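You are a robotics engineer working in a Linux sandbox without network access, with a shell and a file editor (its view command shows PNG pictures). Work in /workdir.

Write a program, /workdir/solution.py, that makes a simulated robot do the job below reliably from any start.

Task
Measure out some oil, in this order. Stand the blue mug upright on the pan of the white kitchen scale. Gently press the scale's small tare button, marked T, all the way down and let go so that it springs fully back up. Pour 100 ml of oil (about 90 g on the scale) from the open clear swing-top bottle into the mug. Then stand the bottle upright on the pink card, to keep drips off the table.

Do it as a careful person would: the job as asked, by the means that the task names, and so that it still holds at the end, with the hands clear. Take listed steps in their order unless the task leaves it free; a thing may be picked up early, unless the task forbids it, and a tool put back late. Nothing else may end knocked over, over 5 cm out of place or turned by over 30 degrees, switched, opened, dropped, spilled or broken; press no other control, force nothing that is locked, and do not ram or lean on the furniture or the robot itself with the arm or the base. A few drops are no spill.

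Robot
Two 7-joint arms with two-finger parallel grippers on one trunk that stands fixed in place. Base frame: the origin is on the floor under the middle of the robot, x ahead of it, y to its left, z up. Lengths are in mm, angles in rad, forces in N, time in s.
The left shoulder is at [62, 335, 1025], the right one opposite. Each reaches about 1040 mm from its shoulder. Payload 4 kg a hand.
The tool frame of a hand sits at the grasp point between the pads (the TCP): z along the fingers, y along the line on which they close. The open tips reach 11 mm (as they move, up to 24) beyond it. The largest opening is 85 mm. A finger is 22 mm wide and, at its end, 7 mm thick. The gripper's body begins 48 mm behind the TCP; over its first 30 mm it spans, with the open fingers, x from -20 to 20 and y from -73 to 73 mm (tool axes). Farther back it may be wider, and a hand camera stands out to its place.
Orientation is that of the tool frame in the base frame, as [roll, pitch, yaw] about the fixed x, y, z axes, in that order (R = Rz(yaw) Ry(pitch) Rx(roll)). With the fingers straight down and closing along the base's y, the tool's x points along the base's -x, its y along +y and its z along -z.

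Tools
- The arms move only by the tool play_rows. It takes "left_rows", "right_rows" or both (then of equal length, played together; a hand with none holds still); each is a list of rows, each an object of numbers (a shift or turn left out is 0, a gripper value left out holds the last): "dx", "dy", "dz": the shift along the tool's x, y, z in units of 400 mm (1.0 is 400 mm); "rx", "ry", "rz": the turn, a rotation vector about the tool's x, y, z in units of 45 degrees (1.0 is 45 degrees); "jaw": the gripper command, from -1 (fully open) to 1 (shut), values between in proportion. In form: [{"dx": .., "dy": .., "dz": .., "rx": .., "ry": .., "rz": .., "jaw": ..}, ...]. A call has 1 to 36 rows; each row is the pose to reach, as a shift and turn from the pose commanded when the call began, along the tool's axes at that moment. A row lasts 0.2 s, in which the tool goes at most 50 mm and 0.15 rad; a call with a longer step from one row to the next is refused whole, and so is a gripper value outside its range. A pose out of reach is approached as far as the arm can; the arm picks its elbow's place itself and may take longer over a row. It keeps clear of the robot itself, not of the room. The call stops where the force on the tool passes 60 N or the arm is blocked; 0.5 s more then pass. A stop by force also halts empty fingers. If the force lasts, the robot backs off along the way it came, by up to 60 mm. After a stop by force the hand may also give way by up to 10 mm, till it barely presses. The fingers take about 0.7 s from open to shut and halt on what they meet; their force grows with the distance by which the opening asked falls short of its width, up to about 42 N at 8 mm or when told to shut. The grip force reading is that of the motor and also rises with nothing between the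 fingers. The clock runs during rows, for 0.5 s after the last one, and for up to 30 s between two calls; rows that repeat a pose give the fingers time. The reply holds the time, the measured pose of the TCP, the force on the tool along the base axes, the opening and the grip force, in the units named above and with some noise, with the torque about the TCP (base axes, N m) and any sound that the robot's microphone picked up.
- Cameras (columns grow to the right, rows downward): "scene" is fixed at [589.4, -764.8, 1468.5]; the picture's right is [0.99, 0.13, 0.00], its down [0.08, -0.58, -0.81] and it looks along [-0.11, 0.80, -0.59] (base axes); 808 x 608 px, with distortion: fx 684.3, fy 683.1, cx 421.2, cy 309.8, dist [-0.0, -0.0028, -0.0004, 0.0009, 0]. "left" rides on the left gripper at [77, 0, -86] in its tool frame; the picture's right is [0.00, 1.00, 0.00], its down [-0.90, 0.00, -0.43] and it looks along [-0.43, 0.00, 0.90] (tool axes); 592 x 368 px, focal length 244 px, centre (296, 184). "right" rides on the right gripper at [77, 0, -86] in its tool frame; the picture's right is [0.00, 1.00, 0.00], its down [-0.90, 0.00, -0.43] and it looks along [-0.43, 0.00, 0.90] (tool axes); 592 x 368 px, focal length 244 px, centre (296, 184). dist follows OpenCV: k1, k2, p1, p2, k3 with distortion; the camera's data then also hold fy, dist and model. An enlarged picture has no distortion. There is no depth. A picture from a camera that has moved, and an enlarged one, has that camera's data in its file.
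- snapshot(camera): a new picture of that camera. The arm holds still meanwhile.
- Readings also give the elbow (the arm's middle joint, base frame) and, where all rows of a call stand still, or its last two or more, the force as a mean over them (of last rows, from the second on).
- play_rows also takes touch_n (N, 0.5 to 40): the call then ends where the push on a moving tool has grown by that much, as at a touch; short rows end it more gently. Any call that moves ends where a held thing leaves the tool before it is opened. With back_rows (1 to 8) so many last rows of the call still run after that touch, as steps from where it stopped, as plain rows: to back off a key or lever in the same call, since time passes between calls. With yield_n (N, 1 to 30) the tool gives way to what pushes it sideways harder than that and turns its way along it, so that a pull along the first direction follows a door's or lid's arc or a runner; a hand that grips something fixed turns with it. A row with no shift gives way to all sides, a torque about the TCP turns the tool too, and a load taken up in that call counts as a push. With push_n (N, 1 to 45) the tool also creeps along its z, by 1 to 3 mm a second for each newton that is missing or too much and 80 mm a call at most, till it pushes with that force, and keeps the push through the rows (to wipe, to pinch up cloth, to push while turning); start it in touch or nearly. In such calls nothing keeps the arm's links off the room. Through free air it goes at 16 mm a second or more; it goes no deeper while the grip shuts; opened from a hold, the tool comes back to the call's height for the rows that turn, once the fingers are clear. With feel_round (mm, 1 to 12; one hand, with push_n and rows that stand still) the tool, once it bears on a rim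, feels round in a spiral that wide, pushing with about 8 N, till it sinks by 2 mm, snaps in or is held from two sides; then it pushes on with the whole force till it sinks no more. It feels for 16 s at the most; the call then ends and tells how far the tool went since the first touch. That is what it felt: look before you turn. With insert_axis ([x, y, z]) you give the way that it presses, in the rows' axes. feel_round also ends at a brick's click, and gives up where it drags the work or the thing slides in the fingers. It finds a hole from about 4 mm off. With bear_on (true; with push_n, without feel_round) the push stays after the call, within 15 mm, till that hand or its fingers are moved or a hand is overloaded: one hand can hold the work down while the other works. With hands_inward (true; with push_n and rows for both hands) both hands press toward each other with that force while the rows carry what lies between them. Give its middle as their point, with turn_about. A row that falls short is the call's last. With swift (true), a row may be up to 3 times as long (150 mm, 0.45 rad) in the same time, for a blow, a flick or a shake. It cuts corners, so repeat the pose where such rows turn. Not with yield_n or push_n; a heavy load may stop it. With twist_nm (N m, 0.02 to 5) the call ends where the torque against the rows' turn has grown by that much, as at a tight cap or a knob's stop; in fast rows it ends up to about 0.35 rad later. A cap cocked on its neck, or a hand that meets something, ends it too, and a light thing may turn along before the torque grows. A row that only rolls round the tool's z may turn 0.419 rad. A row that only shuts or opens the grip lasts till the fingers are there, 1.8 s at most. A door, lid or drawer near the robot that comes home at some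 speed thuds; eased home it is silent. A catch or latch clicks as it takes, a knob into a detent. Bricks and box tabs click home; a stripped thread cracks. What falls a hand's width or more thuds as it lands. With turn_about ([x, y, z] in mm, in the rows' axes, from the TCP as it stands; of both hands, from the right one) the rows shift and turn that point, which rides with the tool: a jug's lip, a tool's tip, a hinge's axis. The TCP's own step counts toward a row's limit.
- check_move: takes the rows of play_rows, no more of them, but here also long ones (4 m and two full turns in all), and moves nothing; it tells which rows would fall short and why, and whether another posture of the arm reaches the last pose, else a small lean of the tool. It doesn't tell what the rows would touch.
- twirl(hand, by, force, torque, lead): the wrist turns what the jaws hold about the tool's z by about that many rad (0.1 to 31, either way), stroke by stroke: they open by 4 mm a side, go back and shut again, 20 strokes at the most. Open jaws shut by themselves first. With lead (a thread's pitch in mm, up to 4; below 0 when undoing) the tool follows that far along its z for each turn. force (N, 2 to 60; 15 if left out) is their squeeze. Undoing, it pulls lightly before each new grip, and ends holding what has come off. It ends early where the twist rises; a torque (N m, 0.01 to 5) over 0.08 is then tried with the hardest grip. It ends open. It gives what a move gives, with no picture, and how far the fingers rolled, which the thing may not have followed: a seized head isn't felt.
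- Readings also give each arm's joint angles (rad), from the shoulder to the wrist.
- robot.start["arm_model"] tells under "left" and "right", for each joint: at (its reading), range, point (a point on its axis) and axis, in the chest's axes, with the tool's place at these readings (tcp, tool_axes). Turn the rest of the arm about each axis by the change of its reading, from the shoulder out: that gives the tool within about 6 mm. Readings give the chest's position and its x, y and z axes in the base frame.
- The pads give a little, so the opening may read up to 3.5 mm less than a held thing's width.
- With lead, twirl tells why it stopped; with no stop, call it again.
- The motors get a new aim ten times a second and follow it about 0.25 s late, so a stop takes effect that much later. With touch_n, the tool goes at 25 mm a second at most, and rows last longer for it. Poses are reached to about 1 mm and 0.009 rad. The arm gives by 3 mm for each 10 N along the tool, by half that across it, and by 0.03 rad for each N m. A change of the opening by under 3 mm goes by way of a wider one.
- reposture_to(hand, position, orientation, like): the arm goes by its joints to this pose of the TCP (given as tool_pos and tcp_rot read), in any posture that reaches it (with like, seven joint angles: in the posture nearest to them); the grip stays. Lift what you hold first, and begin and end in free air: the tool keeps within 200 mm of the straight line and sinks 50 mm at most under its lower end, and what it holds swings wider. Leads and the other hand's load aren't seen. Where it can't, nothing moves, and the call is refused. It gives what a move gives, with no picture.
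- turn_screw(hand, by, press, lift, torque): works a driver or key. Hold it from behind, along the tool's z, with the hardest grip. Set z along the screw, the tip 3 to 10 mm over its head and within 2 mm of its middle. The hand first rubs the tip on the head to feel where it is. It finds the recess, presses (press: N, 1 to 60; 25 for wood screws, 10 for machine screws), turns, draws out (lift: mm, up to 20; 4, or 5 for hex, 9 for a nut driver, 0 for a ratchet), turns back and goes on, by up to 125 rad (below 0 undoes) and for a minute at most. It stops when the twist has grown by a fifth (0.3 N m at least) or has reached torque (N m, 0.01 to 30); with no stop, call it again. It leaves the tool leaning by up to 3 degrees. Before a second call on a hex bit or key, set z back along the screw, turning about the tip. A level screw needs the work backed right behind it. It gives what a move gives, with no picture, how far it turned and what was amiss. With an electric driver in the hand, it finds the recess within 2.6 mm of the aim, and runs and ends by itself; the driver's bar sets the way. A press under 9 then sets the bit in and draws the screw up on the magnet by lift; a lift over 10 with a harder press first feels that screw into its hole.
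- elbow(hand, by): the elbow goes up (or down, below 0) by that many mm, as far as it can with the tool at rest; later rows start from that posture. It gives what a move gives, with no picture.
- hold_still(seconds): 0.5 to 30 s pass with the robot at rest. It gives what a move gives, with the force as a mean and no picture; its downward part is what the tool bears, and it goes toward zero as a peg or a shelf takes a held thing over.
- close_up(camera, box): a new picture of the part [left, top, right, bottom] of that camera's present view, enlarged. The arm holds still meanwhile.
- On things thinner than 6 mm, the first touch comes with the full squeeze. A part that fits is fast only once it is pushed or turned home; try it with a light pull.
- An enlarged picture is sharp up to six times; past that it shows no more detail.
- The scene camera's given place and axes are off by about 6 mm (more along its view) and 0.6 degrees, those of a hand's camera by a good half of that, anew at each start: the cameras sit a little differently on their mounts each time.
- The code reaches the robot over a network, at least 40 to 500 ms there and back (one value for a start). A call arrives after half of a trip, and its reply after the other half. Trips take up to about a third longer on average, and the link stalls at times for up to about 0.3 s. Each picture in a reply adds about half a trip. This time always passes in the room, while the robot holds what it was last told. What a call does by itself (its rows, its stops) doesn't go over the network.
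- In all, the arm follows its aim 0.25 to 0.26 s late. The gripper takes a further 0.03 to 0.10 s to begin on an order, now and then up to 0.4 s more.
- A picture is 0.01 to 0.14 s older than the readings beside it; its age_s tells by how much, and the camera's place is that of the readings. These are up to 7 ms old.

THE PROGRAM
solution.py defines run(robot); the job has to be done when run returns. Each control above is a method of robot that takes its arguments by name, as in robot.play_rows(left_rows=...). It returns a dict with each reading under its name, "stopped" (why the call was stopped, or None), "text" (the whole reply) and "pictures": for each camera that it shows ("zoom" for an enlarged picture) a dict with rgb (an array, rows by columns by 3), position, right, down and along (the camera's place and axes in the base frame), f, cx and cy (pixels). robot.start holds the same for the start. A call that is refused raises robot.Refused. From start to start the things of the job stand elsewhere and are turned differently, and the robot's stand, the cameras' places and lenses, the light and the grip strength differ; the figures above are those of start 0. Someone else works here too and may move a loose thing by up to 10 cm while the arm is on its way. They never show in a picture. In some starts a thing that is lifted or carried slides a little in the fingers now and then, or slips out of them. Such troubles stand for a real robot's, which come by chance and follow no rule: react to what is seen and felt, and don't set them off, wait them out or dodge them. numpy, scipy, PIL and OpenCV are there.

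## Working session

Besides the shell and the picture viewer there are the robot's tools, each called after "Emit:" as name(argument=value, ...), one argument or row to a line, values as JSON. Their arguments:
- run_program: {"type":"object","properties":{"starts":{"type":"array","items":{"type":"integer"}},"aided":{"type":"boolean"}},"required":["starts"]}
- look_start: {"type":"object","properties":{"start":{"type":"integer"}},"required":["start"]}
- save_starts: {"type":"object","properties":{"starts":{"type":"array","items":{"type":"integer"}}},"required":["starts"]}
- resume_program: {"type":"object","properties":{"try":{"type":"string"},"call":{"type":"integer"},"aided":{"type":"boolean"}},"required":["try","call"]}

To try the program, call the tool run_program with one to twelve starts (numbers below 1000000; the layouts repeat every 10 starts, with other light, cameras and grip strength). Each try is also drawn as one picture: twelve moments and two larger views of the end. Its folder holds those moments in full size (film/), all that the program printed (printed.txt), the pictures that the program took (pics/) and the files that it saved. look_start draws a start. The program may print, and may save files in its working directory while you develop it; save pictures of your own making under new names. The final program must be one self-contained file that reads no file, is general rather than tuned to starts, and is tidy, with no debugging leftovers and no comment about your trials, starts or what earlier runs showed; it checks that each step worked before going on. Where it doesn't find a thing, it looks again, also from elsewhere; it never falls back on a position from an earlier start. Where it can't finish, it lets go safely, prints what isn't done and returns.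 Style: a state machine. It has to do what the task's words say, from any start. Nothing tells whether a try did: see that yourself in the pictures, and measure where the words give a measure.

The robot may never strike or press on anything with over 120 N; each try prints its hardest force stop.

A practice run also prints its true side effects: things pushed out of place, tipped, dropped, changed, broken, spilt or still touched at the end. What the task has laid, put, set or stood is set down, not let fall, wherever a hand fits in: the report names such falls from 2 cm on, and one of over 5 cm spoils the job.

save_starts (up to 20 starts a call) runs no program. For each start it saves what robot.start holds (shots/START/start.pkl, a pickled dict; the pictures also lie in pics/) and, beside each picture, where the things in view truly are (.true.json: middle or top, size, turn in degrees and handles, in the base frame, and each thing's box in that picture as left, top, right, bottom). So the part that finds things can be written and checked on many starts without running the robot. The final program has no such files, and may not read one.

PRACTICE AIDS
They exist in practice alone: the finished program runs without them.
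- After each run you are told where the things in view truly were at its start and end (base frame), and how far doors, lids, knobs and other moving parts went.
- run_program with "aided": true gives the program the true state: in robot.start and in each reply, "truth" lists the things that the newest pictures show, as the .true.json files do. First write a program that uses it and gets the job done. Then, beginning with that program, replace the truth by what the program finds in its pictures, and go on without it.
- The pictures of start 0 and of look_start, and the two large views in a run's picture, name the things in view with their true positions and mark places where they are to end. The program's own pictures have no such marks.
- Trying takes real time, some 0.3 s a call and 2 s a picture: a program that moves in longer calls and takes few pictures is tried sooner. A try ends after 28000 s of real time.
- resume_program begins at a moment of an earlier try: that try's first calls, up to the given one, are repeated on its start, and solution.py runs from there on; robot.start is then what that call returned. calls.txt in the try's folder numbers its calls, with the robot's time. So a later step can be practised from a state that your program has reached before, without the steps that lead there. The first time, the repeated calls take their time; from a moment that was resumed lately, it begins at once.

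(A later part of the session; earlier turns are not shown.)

```bash
cd /workdir && cat src/c_arm.py src/d_see.py
```

```text
# ---------------------------------------------------------------- the robot

class Arm:
    """The kinematics of one arm."""

    def __init__(self, start, side):
        model = start["arm_model"][side]
        chest = np.array(start["chest axes"]).T
        origin = np.array(start["chest position"])
        self.zero = np.array(model["at"])
        self.low, self.high = np.array(model["range"]).T
        self.points = np.array(model["point"]) @ chest.T + origin
        self.axes = np.array([unit(chest @ axis) for axis in model["axis"]])
        self.tool = Pose(chest @ model["tcp"] + origin,
                         Rotation.from_matrix(chest @ np.array(model["tool_axes"]).T).as_matrix())

    def forward(self, joints):
        """The tool's pose and the Jacobian, with 300 mm counted as one radian."""
        turns = Rotation.from_rotvec(self.axes * (joints - self.zero)[:, None]).as_matrix()
        R, shift = np.eye(3), np.zeros(3)
        points, directions = np.zeros((7, 3)), np.zeros((7, 3))
        for i, turn in enumerate(turns):
            points[i], directions[i] = R @ self.points[i] + shift, R @ self.axes[i]
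            R = R @ turn
            shift = points[i] - R @ self.points[i]
        pose = Pose(R @ self.tool.p + shift, R @ self.tool.R)
        return pose, np.vstack([np.cross(directions, pose.p - points).T / 300, directions.T])

    def solve(self, pose, like):
        """Joint angles near the given ones that reach the pose, or None."""
        joints = np.array(like, float)
        for _ in range(30):
            now, jacobian = self.forward(joints)
            error = np.r_[(pose.p - now.p) / 300, now.R @ now.turn_to(pose)]
            if np.linalg.norm(error) < 2e-3:
                return joints
            step = jacobian.T @ np.linalg.solve(jacobian @ jacobian.T + 1e-3 * np.eye(6), error)
            joints = np.clip(joints + step * min(1, 0.5 / np.abs(step).max()), self.low, self.high)
        return None

    def room(self, poses, like):
        """How far, in rad, the joints stay from their limits and a straight elbow; -1 out of reach."""
        least = np.inf
        for pose in poses:
            like = self.solve(pose, like)
            if like is None:
                return -1.0
            least = min(least, (like - self.low).min(), (self.high - like).min(), abs(like[3]) - 0.3)
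        return least


class Rig:
    """The robot, with the newest readings and the poses its hands were last told."""

    MOST_ROWS = 36

    def __init__(self, robot):
        self.robot = robot
        self.readings = robot.start
        self.arms = {side: Arm(robot.start, side) for side in SIDES}
        self.told = {side: self.pose(side) for side in SIDES}

    def call(self, name, **arguments):
        try:
            reply = getattr(self.robot, name)(**arguments)
        except self.robot.Refused as refusal:
            raise Trouble(f"{name} was refused: {refusal}") from refusal
        if "left_tool_pos" in reply:
            self.readings = reply
        return reply

    def read(self, side, name):
        return np.array(self.readings[f"{side}_{name}"], float)

    def pose(self, side):
        return Pose(self.read(side, "tool_pos"),
                    Rotation.from_euler("xyz", self.read(side, "tcp_rot")).as_matrix())

    def force(self, side, seconds=1.0):
        """The mean force on a resting hand."""
        self.call("hold_still", seconds=seconds)
        return self.read(side, "mean force")

    def rows(self, side, poses, jaw):
        origin = self.told[side]
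        grip = {} if jaw is None else {"jaw": jaw}
        return [dict(zip(("dx", "dy", "dz", "rx", "ry", "rz"),
                         np.r_[origin.R.T @ (pose.p - origin.p) / 400,
                               origin.turn_to(pose) / (np.pi / 4)].tolist()), **grip)
                for pose in poses]

    def play(self, paths, jaw=None, give=10.0, **options):
        """Play a path for one hand or both; True if a touch that was asked for ended it."""
        for first in range(0, max(map(len, paths.values())), self.MOST_ROWS):
            parts = {side: path[first:first + self.MOST_ROWS] for side, path in paths.items()}
            rows = {f"{side}_rows": self.rows(side, part, jaw) for side, part in parts.items()}
            stopped = self.call("play_rows", **rows, **options)["stopped"]
            short = []
            for side, part in parts.items():
                self.told[side], now = part[-1], self.pose(side)
                if (stopped or np.linalg.norm(now.p - part[-1].p) > give
                        or np.linalg.norm(now.turn_to(part[-1])) > 0.07):
                    self.told[side] = now
                    short.append(side)
            if stopped and "as much as was asked" in stopped:
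                return True
            if stopped:
                raise Trouble(stopped)
            if short:
                raise Trouble(f"the {short[0]} hand fell short of its aim")
        return False

    def move(self, side, pose, step=30.0, settle=1, **options):
        path = self.told[side].line_to(pose, step)
        return self.play({side: path + [pose] * settle}, **options)

    def move_both(self, poses):
        paths = {side: self.told[side].line_to(pose) for side, pose in poses.items()}
        length = max(map(len, paths.values())) + 2
        self.play({side: path + path[-1:] * (length - len(path)) for side, path in paths.items()})

    def grip(self, side, jaw):
        self.play({side: [self.told[side]]}, jaw=jaw)

    def reposture(self, side, pose, like):
        joints = self.arms[side].solve(pose, like)
        reply = self.call("reposture_to", hand=side, position=pose.p.tolist(),
                          orientation=Rotation.from_matrix(pose.R).as_euler("xyz").tolist(),
                          like=[float(angle) for angle in (like if joints is None else joints)])
        self.told[side] = pose
        if reply["stopped"] or np.linalg.norm(self.pose(side).p - pose.p) > 10:
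            self.told[side] = self.pose(side)
            raise Trouble(f"the {side} arm did not get to its new posture")

    def look(self, camera):
        return View(self.call("snapshot", camera=camera)["pictures"][camera])


# ---------------------------------------------------------------- pictures

WOOD_TINT = np.exp([0.215, 0.0, -0.465])    # the table's colour where white is neutral
FINGERTIP = np.array([11.0, 0.0, 11.0])     # between the open tips, on the camera's side


def ramp(values, zero, one):
    return np.clip((values - zero) / (one - zero), 0, 1)


def mean_of_seen(values, share=0.6):
    """The mean along the last axis; NaN where too few of the values were in view."""
    seen = np.isfinite(values)
    mean = np.nansum(values, -1) / np.maximum(seen.sum(-1), 1)
    return np.where(seen.mean(-1) >= share, mean, np.nan)


def flat_grid(centre, half, step, heading=0.0):
    """Level points round a centre; columns run along the heading, rows to its left."""
    along, across = (np.arange(-size, size + 1e-6, step) for size in half)
    return centre + along[None, :, None] * level(heading) + across[:, None, None] * level(heading + 90)


class View:
    """A picture with its camera, and the part of it that the open fingers leave clear."""

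    def __init__(self, picture, tool=None):
        self.rgb = np.asarray(picture["rgb"], np.float32)
        self.position = np.asarray(picture["position"], float)
        self.R = np.column_stack([picture[key] for key in ("right", "down", "along")])
        self.K = np.array([[picture["f"], 0, picture["cx"]],
                           [0, picture.get("fy", picture["f"]), picture["cy"]],
                           [0, 0, 1]], float)
        if picture.get("dist") is not None:
            self.rgb = cv2.undistort(self.rgb, self.K, np.asarray(picture["dist"], float))
        self.clear = np.ones(self.rgb.shape[:2], bool)
        self.tool = tool
        if tool is not None:
            column, row = self.pixels(tool.p + tool.R @ FINGERTIP).astype(int)
            self.clear[row - 6:] = False
            self.clear[:row + 110, column - 76:column + 76] = True

    def pixels(self, points):
        """Columns and rows at which these points appear."""
        seen = (np.asarray(points, float) - self.position) @ self.R @ self.K.T
        return seen[..., :2] / np.maximum(seen[..., 2:], 1e-6)

    def pixel_size(self, point):
        return np.linalg.norm(point - self.position) / self.K[0, 0]

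    def sample(self, image, points):
        """An image of this view at a grid of points; NaN where they are out of view."""
        clear = self.clear if image.ndim == 2 else self.clear[..., None]
        grid = np.clip(self.pixels(points) - 0.5, -9, 9999).astype(np.float32)
        return cv2.remap(np.where(clear, image, np.nan).astype(np.float32), grid, None,
                         cv2.INTER_LINEAR, borderValue=(np.nan,) * 4)

    def round_about(self, feet, turns, radius, height):
        """Points on circles round upright axes; the turns count from the side facing the camera."""
        toward = self.position - feet
        facing = np.degrees(np.arctan2(toward[:, 1], toward[:, 0]))
        turns, radius, height = (part.ravel() for part in np.meshgrid(turns, radius, height))
        return feet[:, None] + level(facing[:, None] + turns) * radius[:, None] + UP * height[:, None]

    @cached_property
    def tints(self):
        """Red and blue against green, as logarithms, and the brightness."""
        red, green, blue = np.moveaxis(np.log(cv2.GaussianBlur(self.rgb, (0, 0), 0.6) + 4), -1, 0)
        return red - green, blue - green, self.rgb.max(-1)

    @cached_property
    def blue(self):
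        red, blue, light = self.tints
        return ramp(blue - red, 0.05, 0.6) * ramp(light, 25, 50)

    @cached_property
    def white(self):
        red, blue, light = self.tints
        return ramp(np.hypot(red, blue / 2), 0.13, 0.07) * ramp(light, 60, 100)

    @cached_property
    def pink(self):
        red, blue, light = self.tints
        return ramp(np.hypot(red - 0.14, (blue - 0.06) / 2.5), 0.11, 0.06) * ramp(light, 70, 110)

    @cached_property
    def amber(self):
        red, blue, light = self.tints
        return ramp(red + 0.3 * blue, 0.14, 0.3) * ramp(red, 1.0, 0.8) * ramp(light, 70, 110)


class Calibration:
    """A hand camera's colour cast and sideways error, from its pictures of the table."""

    def __init__(self, views):
        wood = np.median([np.median(view.rgb[view.clear], 0) for view in views], 0)
        self.gain = WOOD_TINT * wood[1] / wood
        view = views[0]
        tip = view.tool.p + view.tool.R @ FINGERTIP
        column, row = view.pixels(tip)
        strip = np.s_[int(row) + 15:int(row) + 45]
        warmth = np.max([other.rgb[strip][..., 0] - other.rgb[strip][..., 2] for other in views], 0)
        is_finger = warmth < 0.45 * (wood[0] - wood[2])
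        middle = int(column)
        left = middle - 60 - is_finger[:, middle - 61::-1].argmax(1)
        right = middle + 60 + is_finger[:, middle + 60:].argmax(1)
        error = (column - np.median((left + right) / 2)) * view.pixel_size(tip)
        self.sideways = error if abs(error) < 8 else 0.0

    def apply(self, view):
        view.rgb = view.rgb * self.gain.astype(np.float32)
        view.position = view.position + view.R[:, 0] * self.sideways
        return view


# ---------------------------------------------------------------- finding things

class Scale(NamedTuple):
    middle: np.ndarray
    heading: float                  # from the display toward the back

    def point(self, offset, z=PAN_TOP):
        return at_height(self.middle + offset[0] * level(self.heading)
                         + offset[1] * level(self.heading + 90), z)


class Mug(NamedTuple):
    foot: np.ndarray
    handle: float                   # heading of the handle


def overhead(views, layer, grid):
    """The median of what the views show at the points of a level grid; 0 where none does."""
    stack = np.array([view.sample(layer(view), grid) for view in views])
    count = np.isfinite(stack).sum(0)
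    median = np.take_along_axis(np.sort(stack, 0), (count // 2)[None], 0)[0]
    return np.nan_to_num(median)


def find_rectangle(views, layer, size, around, reach):
    """Middle and lengthwise heading of a level patch of this colour and size, or None."""
    step = 2.0
    grid = flat_grid(around, reach, step)
    mask = ndimage.binary_closing(overhead(views, layer, grid) > 0.5, iterations=2)
    mask = ndimage.binary_opening(ndimage.binary_fill_holes(mask), iterations=4)
    best, least = None, 0.3
    for contour in cv2.findContours(mask.astype(np.uint8), cv2.RETR_EXTERNAL, cv2.CHAIN_APPROX_NONE)[0]:
        middle, sides, heading = cv2.minAreaRect(contour)
        if sides[0] < sides[1]:
            sides, heading = sides[::-1], heading + 90
        misfit = np.abs((np.array(sides) + 1) * step / size - 1).sum()
        if misfit < least and cv2.contourArea(contour) > 0.7 * sides[0] * sides[1]:
            best, least = (grid[0, 0] + np.array([*middle, 0]) * step, heading), misfit
    return best


def find_button(views, around, reach):
    """The black tare button on the white scale near a point, or None."""
    step = 0.5
    grid = flat_grid(at_height(around, BUTTON_TOP), (reach + 14, reach + 14), step)
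    light = np.log(overhead(views, lambda view: view.tints[2], grid) + 20)
    radius = np.hypot(*np.mgrid[-26:27, -26:27]) * step
    disc, ring = (radius > 5) & (radius < 8.5), (radius > 10.5) & (radius < 13)
    contrast = cv2.filter2D(light, -1, ring / ring.sum() - disc / disc.sum())[28:-28, 28:-28]
    best = np.unravel_index(contrast.argmax(), contrast.shape)
    return grid[28:-28, 28:-28][best] if contrast[best] > 0.25 else None


def find_scale(views, around, reach):
    found = find_rectangle(views, lambda view: view.white, SCALE_SIZE, at_height(around, PAN_TOP), reach)
    if found is not None:
        for turn in (0, 180):
            scale = Scale(found[0], wrapped(found[1] + turn))
            if find_button(views, scale.point(BUTTON_AT), 10) is not None:
                return scale
    return None


def find_card(views, around, reach):
    found = find_rectangle(views, lambda view: view.pink, CARD_SIZE, at_height(around, TABLE), reach)
    return None if found is None else found[0]


def search(likeness, views, around, reach, steps):
    """The foot at which an upright thing's likeness in the views is best, coarse to fine."""
    for step in steps:
        feet = flat_grid(around, reach, step).reshape(-1, 3)
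        scores = np.array([likeness(view, feet, max(step / 2, view.pixel_size(around))) for view in views])
        total = np.nansum(scores, 0) / np.maximum(np.isfinite(scores).sum(0), min(len(views), 3))
        around, reach = feet[total.argmax()], (2 * step, 2 * step)
    return around, total.max()


def mug_likeness(view, feet, blur):
    """A white inside with a blue edge, and a blue wall that ends at the mug's width."""
    def seen(layer, *where):
        return mean_of_seen(view.sample(layer, view.round_about(feet, *where)))
    turns, gap = np.arange(0, 360, 12), 0.6 + blur
    edge = (seen(view.blue, turns, 37.5 + gap, MUG_HEIGHT - 1)
            - seen(view.blue, turns, 37.5 - gap, MUG_HEIGHT - 1))
    inside = seen(view.white, turns, 35 - gap, MUG_HEIGHT)
    return edge + 0.3 * inside * ramp(edge, 0, 0.2)


def find_mug(views, around, reach):
    """The mug, standing at the height of the point round which to look, or None."""
    foot, score = search(mug_likeness, views, around, reach, (6.0, 1.5, 0.4))
    if score < 0.25:
        return None
    headings = np.arange(0, 360, 3.0)
    handle = foot + level(headings)[:, None] * np.arange(50, 69, 3.0)[:, None] + UP * 82
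    blue = mean_of_seen(overhead(views, lambda view: view.blue, handle))
    return Mug(foot, wrapped(headings[ndimage.gaussian_filter1d(blue, 2, mode="wrap").argmax()]))


def bottle_likeness(view, feet, blur):
    """Amber within the outline of the standing oil, and none outside it."""
    def seen(*where):
        return mean_of_seen(view.sample(view.amber, view.round_about(feet, *where)))
    gap = 1 + blur
    top, wall = np.arange(90, 271, 10), OIL_LEVEL - np.arange(10, 61, 10)
    outline = [seen(top, OIL_RADIUS + side, OIL_LEVEL) + seen((-85, 85), OIL_RADIUS + side, wall)
               for side in (-gap, gap)]
    return (outline[0] - outline[1] + seen(np.arange(0, 360, 45), (15, 30), OIL_LEVEL)) / 3


def find_bottle(views, around, reach):
    foot, score = search(bottle_likeness, views, at_height(around, TABLE), reach, (8.0, 2.0, 0.5))
    return foot if score > 0.3 else None
```

```bash
cd /workdir && for f in off.py t1.py t4.py t5.py t6.py pour.py s1.py e7.py e8.py mont.py; do echo "## $f"; cat dev/$f; done; ls runs/011_start10/pics | head -100 | tr '\n' ' '
```

```text
## off.py
import glob,json,os,sys
for f in sorted(glob.glob('/workdir/src/[a-e]_*.py')): exec(open(f).read())
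np.set_printoptions(precision=1,suppress=True,linewidth=170)
def loadview(f):
    c=json.load(open(f.replace('.png','.json'))); c['rgb']=cv2.imread(f)[...,::-1]; v=View(c); v.file=f; return v
def pics(run,cam=''): return sorted(glob.glob(f'{run}/pics/*{cam}.png'))
def survey(run):
    L=[loadview(f) for f in pics(run,'left')[1:8]]; R=[loadview(f) for f in pics(run,'right')[1:8]]
    return L,R
def truth(run): return json.load(open(f'{run}/truth.json'))
def save(im,name='a'): cv2.imwrite(f'/workdir/tmp/{name}.png',np.nan_to_num(im).clip(0,255).astype(np.uint8)[...,::-1] if im.ndim==3 else im)
def tile(ims,cols):
    ims=[np.nan_to_num(np.asarray(i,np.float32)) for i in ims]; ims=[i if i.ndim==3 else np.dstack([i]*3) for i in ims]
    H=max(i.shape[0] for i in ims); W=max(i.shape[1] for i in ims)
    ims=[np.pad(i,((0,H-i.shape[0]+2),(0,W-i.shape[1]+2),(0,0))) for i in ims]
    while len(ims)%cols: ims.append(0*ims[0])
    return np.vstack([np.hstack(ims[i:i+cols]) for i in range(0,len(ims),cols)])
def toolof(v):
    c=unit([-0.43,0,0.9]); Rc=np.column_stack([[0,1,0],np.cross(c,[0,1,0]),c])
    R=v.R@Rc.T; return Pose(v.position-R@np.array([77,0,-86.]),R)
def loadview(f,hand=True):
    c=json.load(open(f.replace('.png','.json'))); c['rgb']=cv2.imread(f)[...,::-1]; v=View(c)
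    if hand and not f.endswith(('zoom.png','scene.png')): v=View(c,toolof(v))
    v.file=f; return v
def calibrated(run,n=7):
    out=[];cals={}
    for side in SIDES:
        V=[loadview(f) for f in pics(run,side)[1:n+1]]; cal=Calibration(V); cals[side]=cal; out.append([cal.apply(v) for v in V])
    return out[0],out[1],cals
## t1.py
exec(open('/workdir/dev/off.py').read())
TABLE=800
def plane(centre,half,step,z):
    xs=centre[0]+np.arange(-half[0],half[0]+1e-6,step); ys=centre[1]+np.arange(-half[1],half[1]+1e-6,step)
    return np.stack([*np.meshgrid(xs,ys),np.full((len(ys),len(xs)),z)],-1)
def stereo(a,b,step=2.0):
    G=plane(a.position+[200,0,0],(400,560),step,TABLE)   # columns along x; a is the nearer camera
    ims=[]
    for v in (a,b):
        im=v.rgb.astype(np.float32); im[212:]=np.nan
        im=v.sample(im,G); ims.append(im)
    both=np.isfinite(ims[0]+ims[1])[...,0]
    ims[1]*=np.median(ims[0][both]/(ims[1][both]+1),0)
    m=cv2.StereoSGBM_create(minDisparity=-8,numDisparities=96,blockSize=3,P1=300,P2=1500,disp12MaxDiff=1,uniquenessRatio=10,speckleWindowSize=30,speckleRange=1)
    d=m.compute(*[np.nan_to_num(i).clip(0,255).astype(np.uint8) for i in ims])/16
    cols=np.clip((np.arange(d.shape[1])-d).round().astype(int),0,d.shape[1]-1)
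    ok,okb=[ndimage.binary_erosion(np.isfinite(i[...,0]),iterations=4) for i in ims]
    ok&=(d>0)&np.take_along_axis(okb,cols,1)
    sh=d*step/(d*step+np.linalg.norm(a.position-b.position))
    P=G+(a.position-G)*sh[...,None]
    return P[ok]
def hmap(P,cell=5):
    i=((1200-P[:,0])/cell).astype(int); j=((700-P[:,1])/cell).astype(int); H=np.zeros((200,280))
    k=(i>=0)&(i<200)&(j>=0)&(j<280)
    np.maximum.at(H,(i[k],j[k]),P[k,2]); return H
def col(H): 
    c=cv2.applyColorMap(np.nan_to_num((H-790)/400*255).clip(0,255).astype(np.uint8),cv2.COLORMAP_TURBO)[...,::-1].copy(); c[~(H>0)]=0; return c
if __name__=='__main__':
    out=[]
    for s in (30,33,35,36):
        run=f'runs/013_start{s}'; L,R=survey(run); t=time.time()
        Hs=np.array([hmap(stereo(b,a)) for V in (L,R) for a,b in zip(V,V[1:])]); print(time.time()-t)
        Hs.sort(0); out+=[col(Hs[-1]),col(Hs[-2]),col(Hs[-3])]
    save(cv2.resize(tile(out,3),None,fx=2,fy=2,interpolation=0))
## t4.py
exec(open('/workdir/dev/off.py').read())
for run in sorted(glob.glob('runs/013*')):
    T=truth(run); L,R,cals=calibrated(run); V=L+R; t=time.time()
    mid=np.array([650,-50,800.]); reach=(400,520)
    e=lambda p,q: None if p is None else (p-np.array(q))[:2]
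    sc=find_scale(V,mid,reach); t1=time.time()
    card=find_card(V,mid,reach); t2=time.time()
    m=find_mug(V,mid,reach); t3=time.time(); b=find_bottle(V,mid,reach); t4=time.time()
    M=np.array(T['mug']['centre'])-19*level(T['mug']['yaw'])
    print(run[-2:],'cal',round(cals['left'].sideways,1),round(cals['right'].sideways,1),'scale',sc and (e(sc.middle,np.array(T['kitchen scale pan']['top'])-[18,0,0]),round(sc.heading,1)),'card',e(card,T['order card']['centre']),'mug',m and (e(m.foot,M),float(wrapped(m.handle-T['mug']['yaw']))),'bottle',e(b,T['swing-top bottle']['centre']),np.diff([t,t1,t2,t3,t4]))
## t5.py
exec(open('/workdir/dev/off.py').read())
def crop(v,im,P,h=45,k=3):
    u,w=v.pixels(P).astype(int); im=im if im.ndim==3 else np.dstack([im*255]*3)
    im=np.where(v.clear[...,None],im,im*0.5+[60,0,0])
    if not(0<=u<592 and 0<=w<368): return np.zeros((2*h*k,2*h*k,3))
    return cv2.resize(np.pad(im,((h,h),(h,h),(0,0)))[w:w+2*h,u:u+2*h].astype(np.float32),None,fx=k,fy=k,interpolation=cv2.INTER_CUBIC)
if __name__=='__main__':
  out=[]
  for s in (31,37):
    run=f'runs/013_start{s}'; T=truth(run); L,R,cals=calibrated(run)
    M=np.array(T['mug']['centre'])
    for v in (R[3],R[6],L[6]): out+=[crop(v,v.rgb,M),crop(v,v.blue,M)]
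  for s in (34,37):
    run=f'runs/013_start{s}'; T=truth(run); L,R,cals=calibrated(run)
    B=np.array(T['swing-top bottle']['centre'])
    for v in (R[0],R[2],L[1]): out+=[crop(v,v.rgb,B),crop(v,v.amber,B)]
  g=flat_grid(np.array([550,50,818.]),(200,200),1.5); out+=[overhead(L+R,lambda v:v.white,g)*255,overhead(L+R,lambda v:v.tints[2],g)]
  save(tile(out,6))
## t6.py
exec(open('/workdir/dev/off.py').read())
F=pics('runs/011_start10','zoom'); vals=[0,10,16,19,22,25,38,47,53,59,66,84,96,105,113,123,119,119]
out=[];D=np.array([514,102,818.])
for f,n in zip(F,vals):
    v=loadview(f); g=flat_grid(D,(42,20),0.25,-90)[::-1]
    out.append(v.sample(v.rgb,g))
np.save('tmp/disp.npy',np.array(out)); save(tile(out,5))
## pour.py
def pour_poses(M,th,de=-75,gam=15,psi=20,chi=8,back=200,zb=45,gap=0):
    d=hd(de); t=np.cross(Z,d)
    c,s=np.cos(rad(th)),np.sin(rad(th)); u=c*Z+s*d; n=c*d-s*Z
    f=min(1,s/np.sin(rad(75)))
    lip=np.array([M[0],M[1],0])-d*(12+back*(1-f))
    lip[2]=max(950,845+260*c+36*s+15*min(1,th/70)**2)
    base=lip-12*n-260*u
    Rl=frame(rot(u,gam)@n,u)
    Rr=frame((t*np.cos(rad(psi))-u*np.sin(rad(psi)))*np.cos(rad(chi))+n*np.sin(rad(chi)),-n)
    return {'left':(base+240*u,Rl),'right':(base+zb*u+(48.5+gap)*n-11*Rr[:,0],Rr)}
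def tilt(b,M,a,c,step,hold=3,**kw):
    n=int(np.ceil(abs(c-a)/step)); ths=[a+(c-a)*(i+1)/n for i in range(n)]+[c]*hold
    P=[pour_poses(M,t,**kw) for t in ths]
    return b.play({h:[p[h] for p in P] for h in ('left','right')})
## s1.py
import json
def run(robot):
    rig=Rig(robot); T={}
    def look(c):
        r=rig.call('snapshot',camera=c)
        for t in r.get('truth',[]): T[t['name']]=t
    try: rig.move_both({s:Pose(np.array([380,y,1230.]),rig.told[s].R) for s,y in (('left',300),('right',-300))})
    except Trouble as e: print(e)
    R=leaning(0,33)
    P=lambda x,y:Pose(np.array([x,y,1230],float),R)
    rig.reposture('right',P(720,-210),[0,0.4,0,1.0,0,1.1,0])
    rig.reposture('left',P(720,210),[0.2,0.4,0,1.0,0,1.1,0])
    for x in range(720,239,-80):
        rig.move_both({'left':P(x,210),'right':P(x,-210)})
        for s in SIDES: look(s)
    json.dump(T,open('truth.json','w'))
## e7.py
def pour_poses(M,th,de=-75,gam=15,psi=20,chi=8,back=200,zb=45,gap=0):
    d=hd(de); t=np.cross(Z,d)
    c,s=np.cos(rad(th)),np.sin(rad(th)); u=c*Z+s*d; n=c*d-s*Z
    f=min(1,s/np.sin(rad(75)))
    lip=np.array([M[0],M[1],0])-d*(12+back*(1-f))
    lip[2]=max(950,845+260*c+36*s+15*min(1,th/70)**2)
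    base=lip-12*n-260*u
    Rl=frame(rot(u,gam)@n,u)
    Rr=frame((t*np.cos(rad(psi))-u*np.sin(rad(psi)))*np.cos(rad(chi))+n*np.sin(rad(chi)),-n)
    return {'left':(base+240*u,Rl),'right':(base+zb*u+(48.5+gap)*n-11*Rr[:,0],Rr)}
def tilt(b,M,a,c,step,hold=3,**kw):
    n=int(np.ceil(abs(c-a)/step)); ths=[a+(c-a)*(i+1)/n for i in range(n)]+[c]*hold
    P=[pour_poses(M,t,**kw) for t in ths]
    return b.play({h:[p[h] for p in P] for h in ('left','right')})
def run(robot):
    b=Bot(robot); b.model=MODEL
    M=np.array([617,100,0])
    P=pour_poses(M,0); p,R=P['left']
    b.go('left',[770,230,1085],v=15); b.go('left',p,R,v=15,hold=3); b.show('left')
    p,R=pour_poses(M,0,gap=25)['right']
    repost(b,'right',p-R[:,2]*110+[0,0,60],R,[1.5,1.2,0.5,1.3,-1.9,-0.7,2.3])
    b.jaw('right',1)
    b.go('right',p,R,v=15,hold=2); b.show('right')
    b.snap('scene'); b.snap('right')
    p,R=pour_poses(M,0,gap=-4)['right']
    b.go('right',p,R,v=2,touch_n=1); b.show('right','touch'); b.show('left'); print(pour_poses(M,0)['right'][0])
    th=0
    for t in (15,30,45,60,70):
        tilt(b,M,th,t,2); th=t
        b.show('left',t); b.show('right',t); b.snap('left'); b.tell('swing-top bottle')
    b.snap('scene'); b.snap('right')
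## e8.py
def run(robot):
    b=Bot(robot); b.model=MODEL
    M=np.array([617,100,0]); b.cmd=pour_poses(M,85)
    D=np.array([514,102,818])
    th=85
    c=b.snap('left')
    for t in (86,87,88):
        tilt(b,M,th,t,1,hold=0); th=t
        for k in range(5):
            z=b.zoom('left',c,D,50); print(t,b.last['t'],z['rgb'].shape)
            time.sleep(1.5)
        c=b.snap('left'); b.tell('swing-top bottle')
    b.snap('scene')
    tilt(b,M,th,82,2,hold=0)
    for k in range(3):
        z=b.zoom('left',c,D,50); print(t,b.last['t']); time.sleep(1)
    tilt(b,M,82,72,2); b.snap('left'); b.snap('scene')
## mont.py
import sys,cv2,numpy as np
out=sys.argv[1]; cols=int(sys.argv[2]); fs=sys.argv[3:]
ims=[cv2.imread(f) for f in fs]
W=max(i.shape[1] for i in ims); H=max(i.shape[0] for i in ims)
if W*cols>1800: 
    s=1800/(W*cols)
else: s=1
W=int(W*s);H=int(H*s)
cells=[]
for f,i in zip(fs,ims):
    k=min(W/i.shape[1],H/i.shape[0]); j=cv2.resize(i,None,fx=k,fy=k,interpolation=cv2.INTER_AREA if k<1 else cv2.INTER_CUBIC)[:H,:W]
    c=np.zeros((H,W,3),np.uint8); c[:j.shape[0],:j.shape[1]]=j
    lab='/'.join(f.split('/')[-3::2]) if f.count('/')>=2 else f
    cv2.putText(c,lab,(4,14),0,0.45,(0,0,0),3);cv2.putText(c,lab,(4,14),0,0.45,(0,255,255),1); cells.append(c)
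while len(cells)%cols: cells.append(np.zeros((H,W,3),np.uint8))
cv2.imwrite(out,np.vstack([np.hstack(cells[i:i+cols]) for i in range(0,len(cells),cols)]))
125_left.json 125_left.png 126_left.json 126_left.png 128_zoom.json 128_zoom.png 129_zoom.json 129_zoom.png 130_zoom.json 130_zoom.png 131_zoom.json 131_zoom.png 133_zoom.json 133_zoom.png 134_left.json 134_left.png 136_zoom.json 136_zoom.png 137_zoom.json 137_zoom.png 138_zoom.json 138_zoom.png 139_zoom.json 139_zoom.png 140_zoom.json 140_zoom.png 142_left.json 142_left.png 144_zoom.json 144_zoom.png 145_zoom.json 145_zoom.png 146_zoom.json 146_zoom.png 147_zoom.json 147_zoom.png 148_zoom.json 148_zoom.png 149_left.json 149_left.png 151_scene.json 151_scene.png 153_zoom.json 153_zoom.png 154_zoom.json 154_zoom.png 155_zoom.json 155_zoom.png 157_left.json 157_left.png 158_scene.json 158_scene.png 
```

```bash
cd /workdir && cat dev/lib.py dev/e6.py dev/e5.py; cat runs/011_start10/printed.txt | head -60
```

```text
import numpy as np, json, time, warnings
warnings.simplefilter("ignore")
from scipy.spatial.transform import Rotation as Rot
np.set_printoptions(precision=2,suppress=True,linewidth=160)
def unit(v):
    v=np.array(v,float); return v/np.linalg.norm(v)
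def frame(z,x):
    z=unit(z); x=np.array(x,float); x=unit(x-z*(x@z)); return np.column_stack([x,np.cross(z,x),z])
def rot(axis,deg): return Rot.from_rotvec(unit(axis)*np.radians(deg)).as_matrix()
def proj(c,P):
    d=np.array(P,float)-c['position']
    return np.array([c['cx']+c['f']*(d@c['right'])/(d@c['along']), c['cy']+c['f']*(d@c['down'])/(d@c['along'])])
class Bot:
    def __init__(s,robot):
        s.r=robot; s.last=robot.start; s.cmd={}; s.T={}
        s.note(robot.start)
        for h in ('left','right'): s.cmd[h]=s.pose(h)
    def note(s,r):
        if 'left_tool_pos' in r: s.last=r
        for t in r.get('truth',[]) or []: s.T[t['name']]=t
        return r
    def pose(s,h):
        return np.array(s.last[h+'_tool_pos'],float), Rot.from_euler('xyz',s.last[h+'_tcp_rot']).as_matrix()
    def rows(s,h,poses,jaw=None):
        p0,R0=s.cmd[h]; out=[]
        for p,R in poses:
            d=R0.T@(p-p0)/400; w=Rot.from_matrix(R0.T@R).as_rotvec()/(np.pi/4)
            row=dict(zip(('dx','dy','dz','rx','ry','rz'),map(float,(*d,*w))))
            if jaw is not None: row['jaw']=jaw
            out.append(row)
        return out
    def play(s,paths,jaw=None,**kw):
        n=len(next(iter(paths.values())))
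        for i in range(0,n,36):
            a={h+'_rows':s.rows(h,p[i:i+36],jaw) for h,p in paths.items()}
            r=s.note(s.r.play_rows(**a,**kw))
            for h,p in paths.items():
                s.cmd[h]=p[i:i+36][-1]
                if r['stopped'] or 'push_n' in kw: s.cmd[h]=s.pose(h)
            if r['stopped']:
                print('STOP',r['stopped']); break
        return r
    def line(s,a,b,v=40,w=0.12,about=(0,0,0),n=None):
        (p0,R0),(p1,R1)=a,b; about=np.array(about,float)
        rv=Rot.from_matrix(R0.T@R1).as_rotvec()
        q0,q1=p0+R0@about,p1+R1@about
        if n is None: n=int(max(1,np.ceil((np.linalg.norm(q1-q0)+np.linalg.norm(np.cross(rv,about)))/v),np.ceil(np.linalg.norm(rv)/w)))
        out=[]
        for k in range(1,n+1):
            R=R0@Rot.from_rotvec(rv*k/n).as_matrix()
            out.append((q0+(q1-q0)*k/n-R@about,R))
        return out
    def go(s,h,p,R=None,v=40,w=0.12,about=(0,0,0),hold=0,**kw):
        R=s.cmd[h][1] if R is None else R
        path=s.line(s.cmd[h],(np.array(p,float),R),v,w,about)
        return s.play({h:path+[path[-1]]*hold},**kw)
    def jaw(s,h,j): return s.play({h:[s.cmd[h]]},jaw=j)
    def show(s,h,tag=''):
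        r=s.last; p,R=s.pose(h); pc,Rc=s.cmd[h]
        print(f"[{tag}] t={r['t']} {h} p={p} err={p-pc} rerr={np.degrees(Rot.from_matrix(R@Rc.T).as_rotvec())} F={r.get(h+'_mean force',r[h+'_ft_force'])} M={r[h+'_wrist_torque']} w={r[h+'_width']} g={r[h+'_grip_force']} q={r[h+'_joint angles']} el={r[h+'_elbow']}")
    def snap(s,c): return s.note(s.r.snapshot(camera=c))['pictures'][c]
    def zoom(s,cam,c,P,mm):
        u,v=proj(c,P); h=mm*c['f']/((np.array(P)-c['position'])@c['along'])
        H,W=c['rgb'].shape[:2]
        box=[int(max(0,u-h)),int(max(0,v-h)),int(min(W,u+h)),int(min(H,v+h))]
        return s.note(s.r.close_up(camera=cam,box=box))['pictures']['zoom']
    def tell(s,*names):
        for n in names:
            t=s.T.get(n,{}); print('   ',n,{k:t[k] for k in ('centre','yaw','tilt','foot_top_z','now','handles') if k in t},{k:v for k,v in t.items() if k not in ('centre','yaw','tilt','foot_top_z','now','handles','name','size','moves','axis','pivot','shut_open')})
DOWN=frame([0,0,-1],[-1,0,0])
class Kin:
    def __init__(s,start,h):
        m=start['arm_model'][h]; C=np.array(start['chest axes']).T; o=np.array(start['chest position'])
        s.at=np.array(m['at']); s.lo,s.hi=np.array(m['range']).T
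        s.pt=np.array(m['point'])@C.T+o; s.ax=np.array([unit(C@a) for a in m['axis']])
        s.tcp=C@m['tcp']+o; s.R=Rot.from_matrix(C@np.array(m['tool_axes']).T).as_matrix()
        s.K=[np.array([[0,-a[2],a[1]],[a[2],0,-a[0]],[-a[1],a[0],0]]) for a in s.ax]; s.K2=[k@k for k in s.K]
    def fk(s,q):
        R=np.eye(3); t=np.zeros(3); P=np.zeros((7,3)); A=np.zeros((7,3))
        for i in range(7):
            P[i]=R@s.pt[i]+t; A[i]=R@s.ax[i]; d=q[i]-s.at[i]
            R=R@(np.eye(3)+np.sin(d)*s.K[i]+(1-np.cos(d))*s.K2[i]); t=P[i]-R@s.pt[i]
        return R@s.tcp+t,R@s.R,P,A
    def ik(s,p,R,q,it=60,m=0.05):
        q=np.array(q,float)
        for _ in range(it):
            pp,RR,P,A=s.fk(q)
            e=np.r_[(p-pp)/300,Rot.from_matrix(R@RR.T).as_rotvec()]
            if np.linalg.norm(e)<1e-3: return q
            J=np.vstack([np.cross(A,pp-P).T/300,A.T])
            dq=J.T@np.linalg.solve(J@J.T+1e-3*np.eye(6),e)
            q=np.clip(q+dq*min(1,0.5/np.abs(dq).max()),s.lo+m,s.hi-m)
        return None
    def margin(s,q): return np.minimum(q-s.lo,s.hi-q)
def repost(b,h,p,R,like):
    k=Kin(b.r.start if 'arm_model' in b.r.start else b.model,h); q=k.ik(np.array(p,float),R,like)
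    r=b.note(b.r.reposture_to(hand=h,position=[float(x) for x in p],orientation=[float(x) for x in Rot.from_matrix(R).as_euler('xyz')],like=[float(x) for x in (like if q is None else q)]))
    b.cmd[h]=(np.array(p,float),R); print('repost',r['stopped'],q); b.show(h,'repost'); return r
Z=np.array([0,0,1.]); rad=np.radians
def hd(a): return np.array([np.cos(rad(a)),np.sin(rad(a)),0])
def lean(h,t,cam=-1):
    "fingers down, leaning by t toward heading h; camera behind (-1) or ahead (+1)"
    return frame(-Z*np.cos(rad(t))+hd(h)*np.sin(rad(t)),cam*hd(h))
def axis(m): return np.array(m['centre'])-19*hd(m['yaw'])
def run(robot):
    b=Bot(robot); b.snap('right')
    m=b.T['mug']; M=axis(m); S=np.array(b.T['kitchen scale']['centre']); pan=np.array(b.T['kitchen scale pan']['top']); Bt=np.array(b.T['kitchen scale tare button']['handles'][0])
    b.go('left',[380,380,1200])
    h=m['yaw']+45
    R=lean(h,20,-1)
    repost(b,'right',[M[0],M[1],1100],R,[0.3,0.4,0,1.5,0,1.0,0])
    b.snap('right'); m=b.T['mug']; M=axis(m); b.tell('mug')
    G=np.array([M[0],M[1],875])
    b.go('right',G-R[:,2]*70,R,hold=2); b.show('right'); b.snap('right'); m=b.T['mug']; M=axis(m); b.tell('mug')
    G=np.array([M[0],M[1],875]); b.go('right',G-R[:,2]*60,R,hold=2)
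    b.go('right',G,R,v=5,touch_n=4,hold=2); b.show('right'); b.snap('right')
    b.jaw('right',1); b.show('right','grip')
    b.go('right',G+[0,0,35],v=10,hold=3); b.show('right','lift')
    R2=lean(40,20,-1)
    b.go('right',[pan[0],pan[1],875+35],R2,v=25,hold=3); b.show('right','over'); b.snap('right'); b.tell('mug')
    b.go('right',[pan[0],pan[1],875+12],R2,v=2,touch_n=2); b.show('right','down')
    b.jaw('right',-1); b.show('right','open')
    p=b.cmd['right'][0]
    b.go('right',p-R2[:,2]*90,v=15); b.snap('right'); b.tell('mug')
    b.go('right',[450,-300,1150]); b.show('right')
    Rl=lean(-30,0,1)
    repost(b,'left',[Bt[0],Bt[1],1050],Rl,[0.5,0.5,0,1.5,0,1.1,0.3])
    b.jaw('left',1)
    b.go('left',Bt+[0,0,24.5+8],v=30,hold=3)
    b.go('left',Bt+[0,0,24.5-6],v=1,touch_n=4); b.show('left','touch'); b.tell('kitchen scale tare button')
    b.go('left',Bt+[0,0,250],v=20); c=b.snap('left')
    b.go('left',[450,400,1150],jaw=-1)
    B=np.array(b.T['swing-top bottle']['centre'])
    H=frame(hd(15),Z)
    repost(b,'right',[B[0]-180,B[1]-50,1150],H,[0.46,0.91,-0.18,1.58,-0.65,-1.1,0.5])
    b.snap('right'); B=np.array(b.T['swing-top bottle']['centre']); b.tell('swing-top bottle')
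    G=np.array([B[0],B[1],1042])
    b.go('right',G-100*hd(15),H,hold=2); b.snap('right'); B=np.array(b.T['swing-top bottle']['centre']); b.tell('swing-top bottle')
    G=np.array([B[0],B[1],1042])
    b.go('right',G,H,v=20,hold=2); b.show('right')
    b.jaw('right',1); b.show('right','grip')
    b.go('right',G+[0,0,40],H,v=10,hold=4); b.show('right','lift')
    St=S+[180,-20,0]; G=np.array([St[0],St[1],1042])
    b.go('right',G+[0,0,40],H,v=15,hold=2)
    b.go('right',G+[0,0,-6],H,v=3,touch_n=8); b.show('right','down')
    b.note(robot.hold_still(seconds=1)); b.show('right')
    b.jaw('right',-1); b.show('right','open')
    b.go('right',G-120*hd(15),H,v=20); b.snap('right'); b.tell('swing-top bottle')
    b.go('right',[450,-250,1060],frame(hd(30),Z)); b.show('right')
    B=np.array(b.T['swing-top bottle']['centre']); G=np.array([B[0],B[1],1040])
    Hl=frame(hd(-60),Z)
    repost(b,'left',G-150*hd(-60)+[0,0,60],Hl,[-0.9,1.2,-1.2,1.5,-0.8,0.5,2.1])
    b.go('left',G-100*hd(-60),Hl,hold=2); b.snap('left'); b.show('left'); B=np.array(b.T['swing-top bottle']['centre']); G=np.array([B[0],B[1],1040])
    b.go('left',G,Hl,v=20,hold=2); b.show('left')
    b.jaw('left',1); b.show('left','grip')
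    b.go('left',G+[0,0,45],Hl,v=10,hold=4); b.show('left','lift')
    b.snap('scene'); b.snap('left'); b.tell('swing-top bottle','mug','bottle stopper')
def run(robot):
    b=Bot(robot); b.snap('right')
    m=b.T['mug']; M=np.array(m['centre'])-19*hd(m['yaw']); S=np.array(b.T['kitchen scale']['centre']); pan=np.array(b.T['kitchen scale pan']['top']); Bt=np.array(b.T['kitchen scale tare button']['handles'][0])
    b.go('left',[380,380,1200])
    h=m['yaw']+45-180
    R=lean(h,20,+1)
    repost(b,'right',[M[0],M[1],1100],R,[0.3,0.4,0,1.5,0,1.0,0])
    G=np.array([M[0],M[1],875])
    b.go('right',G-R[:,2]*70,R,hold=2); b.show('right'); b.snap('right')
    b.go('right',G,R,v=5,touch_n=4,hold=2); b.show('right'); b.snap('right')
    b.jaw('right',1); b.show('right','grip')
    b.go('right',G+[0,0,35],v=10,hold=3); b.show('right','lift')
    R2=lean(55,20,+1)
    b.go('right',[pan[0],pan[1],875+35],R2,v=25,hold=3); b.show('right','over'); b.snap('right'); b.tell('mug')
    b.go('right',[pan[0],pan[1],875+12],R2,v=2,touch_n=2); b.show('right','down'); b.snap('right'); b.tell('mug')
    b.note(robot.hold_still(seconds=1)); b.show('right')
    b.jaw('right',-1); b.show('right','open')
    p=b.cmd['right'][0]
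    b.go('right',p-R2[:,2]*90,v=15); b.snap('right'); b.tell('mug')
    b.go('right',[450,-300,1150],lean(10,20,1)); b.show('right')
    Rl=lean(-30,0,1)
    repost(b,'left',[Bt[0],Bt[1],1050],Rl,[0.5,0.5,0,1.5,0,1.1,0.3])
    b.jaw('left',1)
    c=b.snap('left')
    b.go('left',Bt+[0,0,24.5+8],v=30,hold=3); b.show('left'); c=b.snap('left'); b.tell('kitchen scale tare button')
    b.go('left',Bt+[0,0,24.5-3],v=1,touch_n=1); b.show('left','touch'); b.tell('kitchen scale tare button')
    p=b.cmd['left'][0].copy()
    for k in range(1,9):
        r=b.go('left',p-[0,0,0.7*k],v=1,hold=2); b.show('left',f'push {k}'); b.tell('kitchen scale tare button')
        if r['left_mean force'][2]>9: break
    b.go('left',Bt+[0,0,150],v=20,hold=3); c=b.snap('left'); b.tell('kitchen scale tare button')
86 180.8 (368, 592, 3)
86 180.8 (368, 592, 3)
86 180.8 (368, 592, 3)
86 180.8 (368, 592, 3)
86 180.8 (368, 592, 3)
    swing-top bottle {'centre': [581.0, 237.0, 948.0], 'yaw': 13.0, 'tilt': 83, 'foot_top_z': [877.0, 1019.0]} {}
87 190.1 (368, 592, 3)
87 190.1 (368, 592, 3)
87 190.1 (368, 592, 3)
87 190.1 (368, 592, 3)
87 190.1 (368, 592, 3)
    swing-top bottle {'centre': [581.0, 238.0, 950.0], 'yaw': 13.0, 'tilt': 84, 'foot_top_z': [882.0, 1018.0]} {}
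88 199.4 (368, 592, 3)
88 199.4 (368, 592, 3)
88 199.4 (368, 592, 3)
88 199.4 (368, 592, 3)
88 199.4 (368, 592, 3)
    swing-top bottle {'centre': [581.0, 237.0, 954.0], 'yaw': 13.0, 'tilt': 85, 'foot_top_z': [890.0, 1019.0]} {}
88 209.4
88 209.4
88 209.4
```

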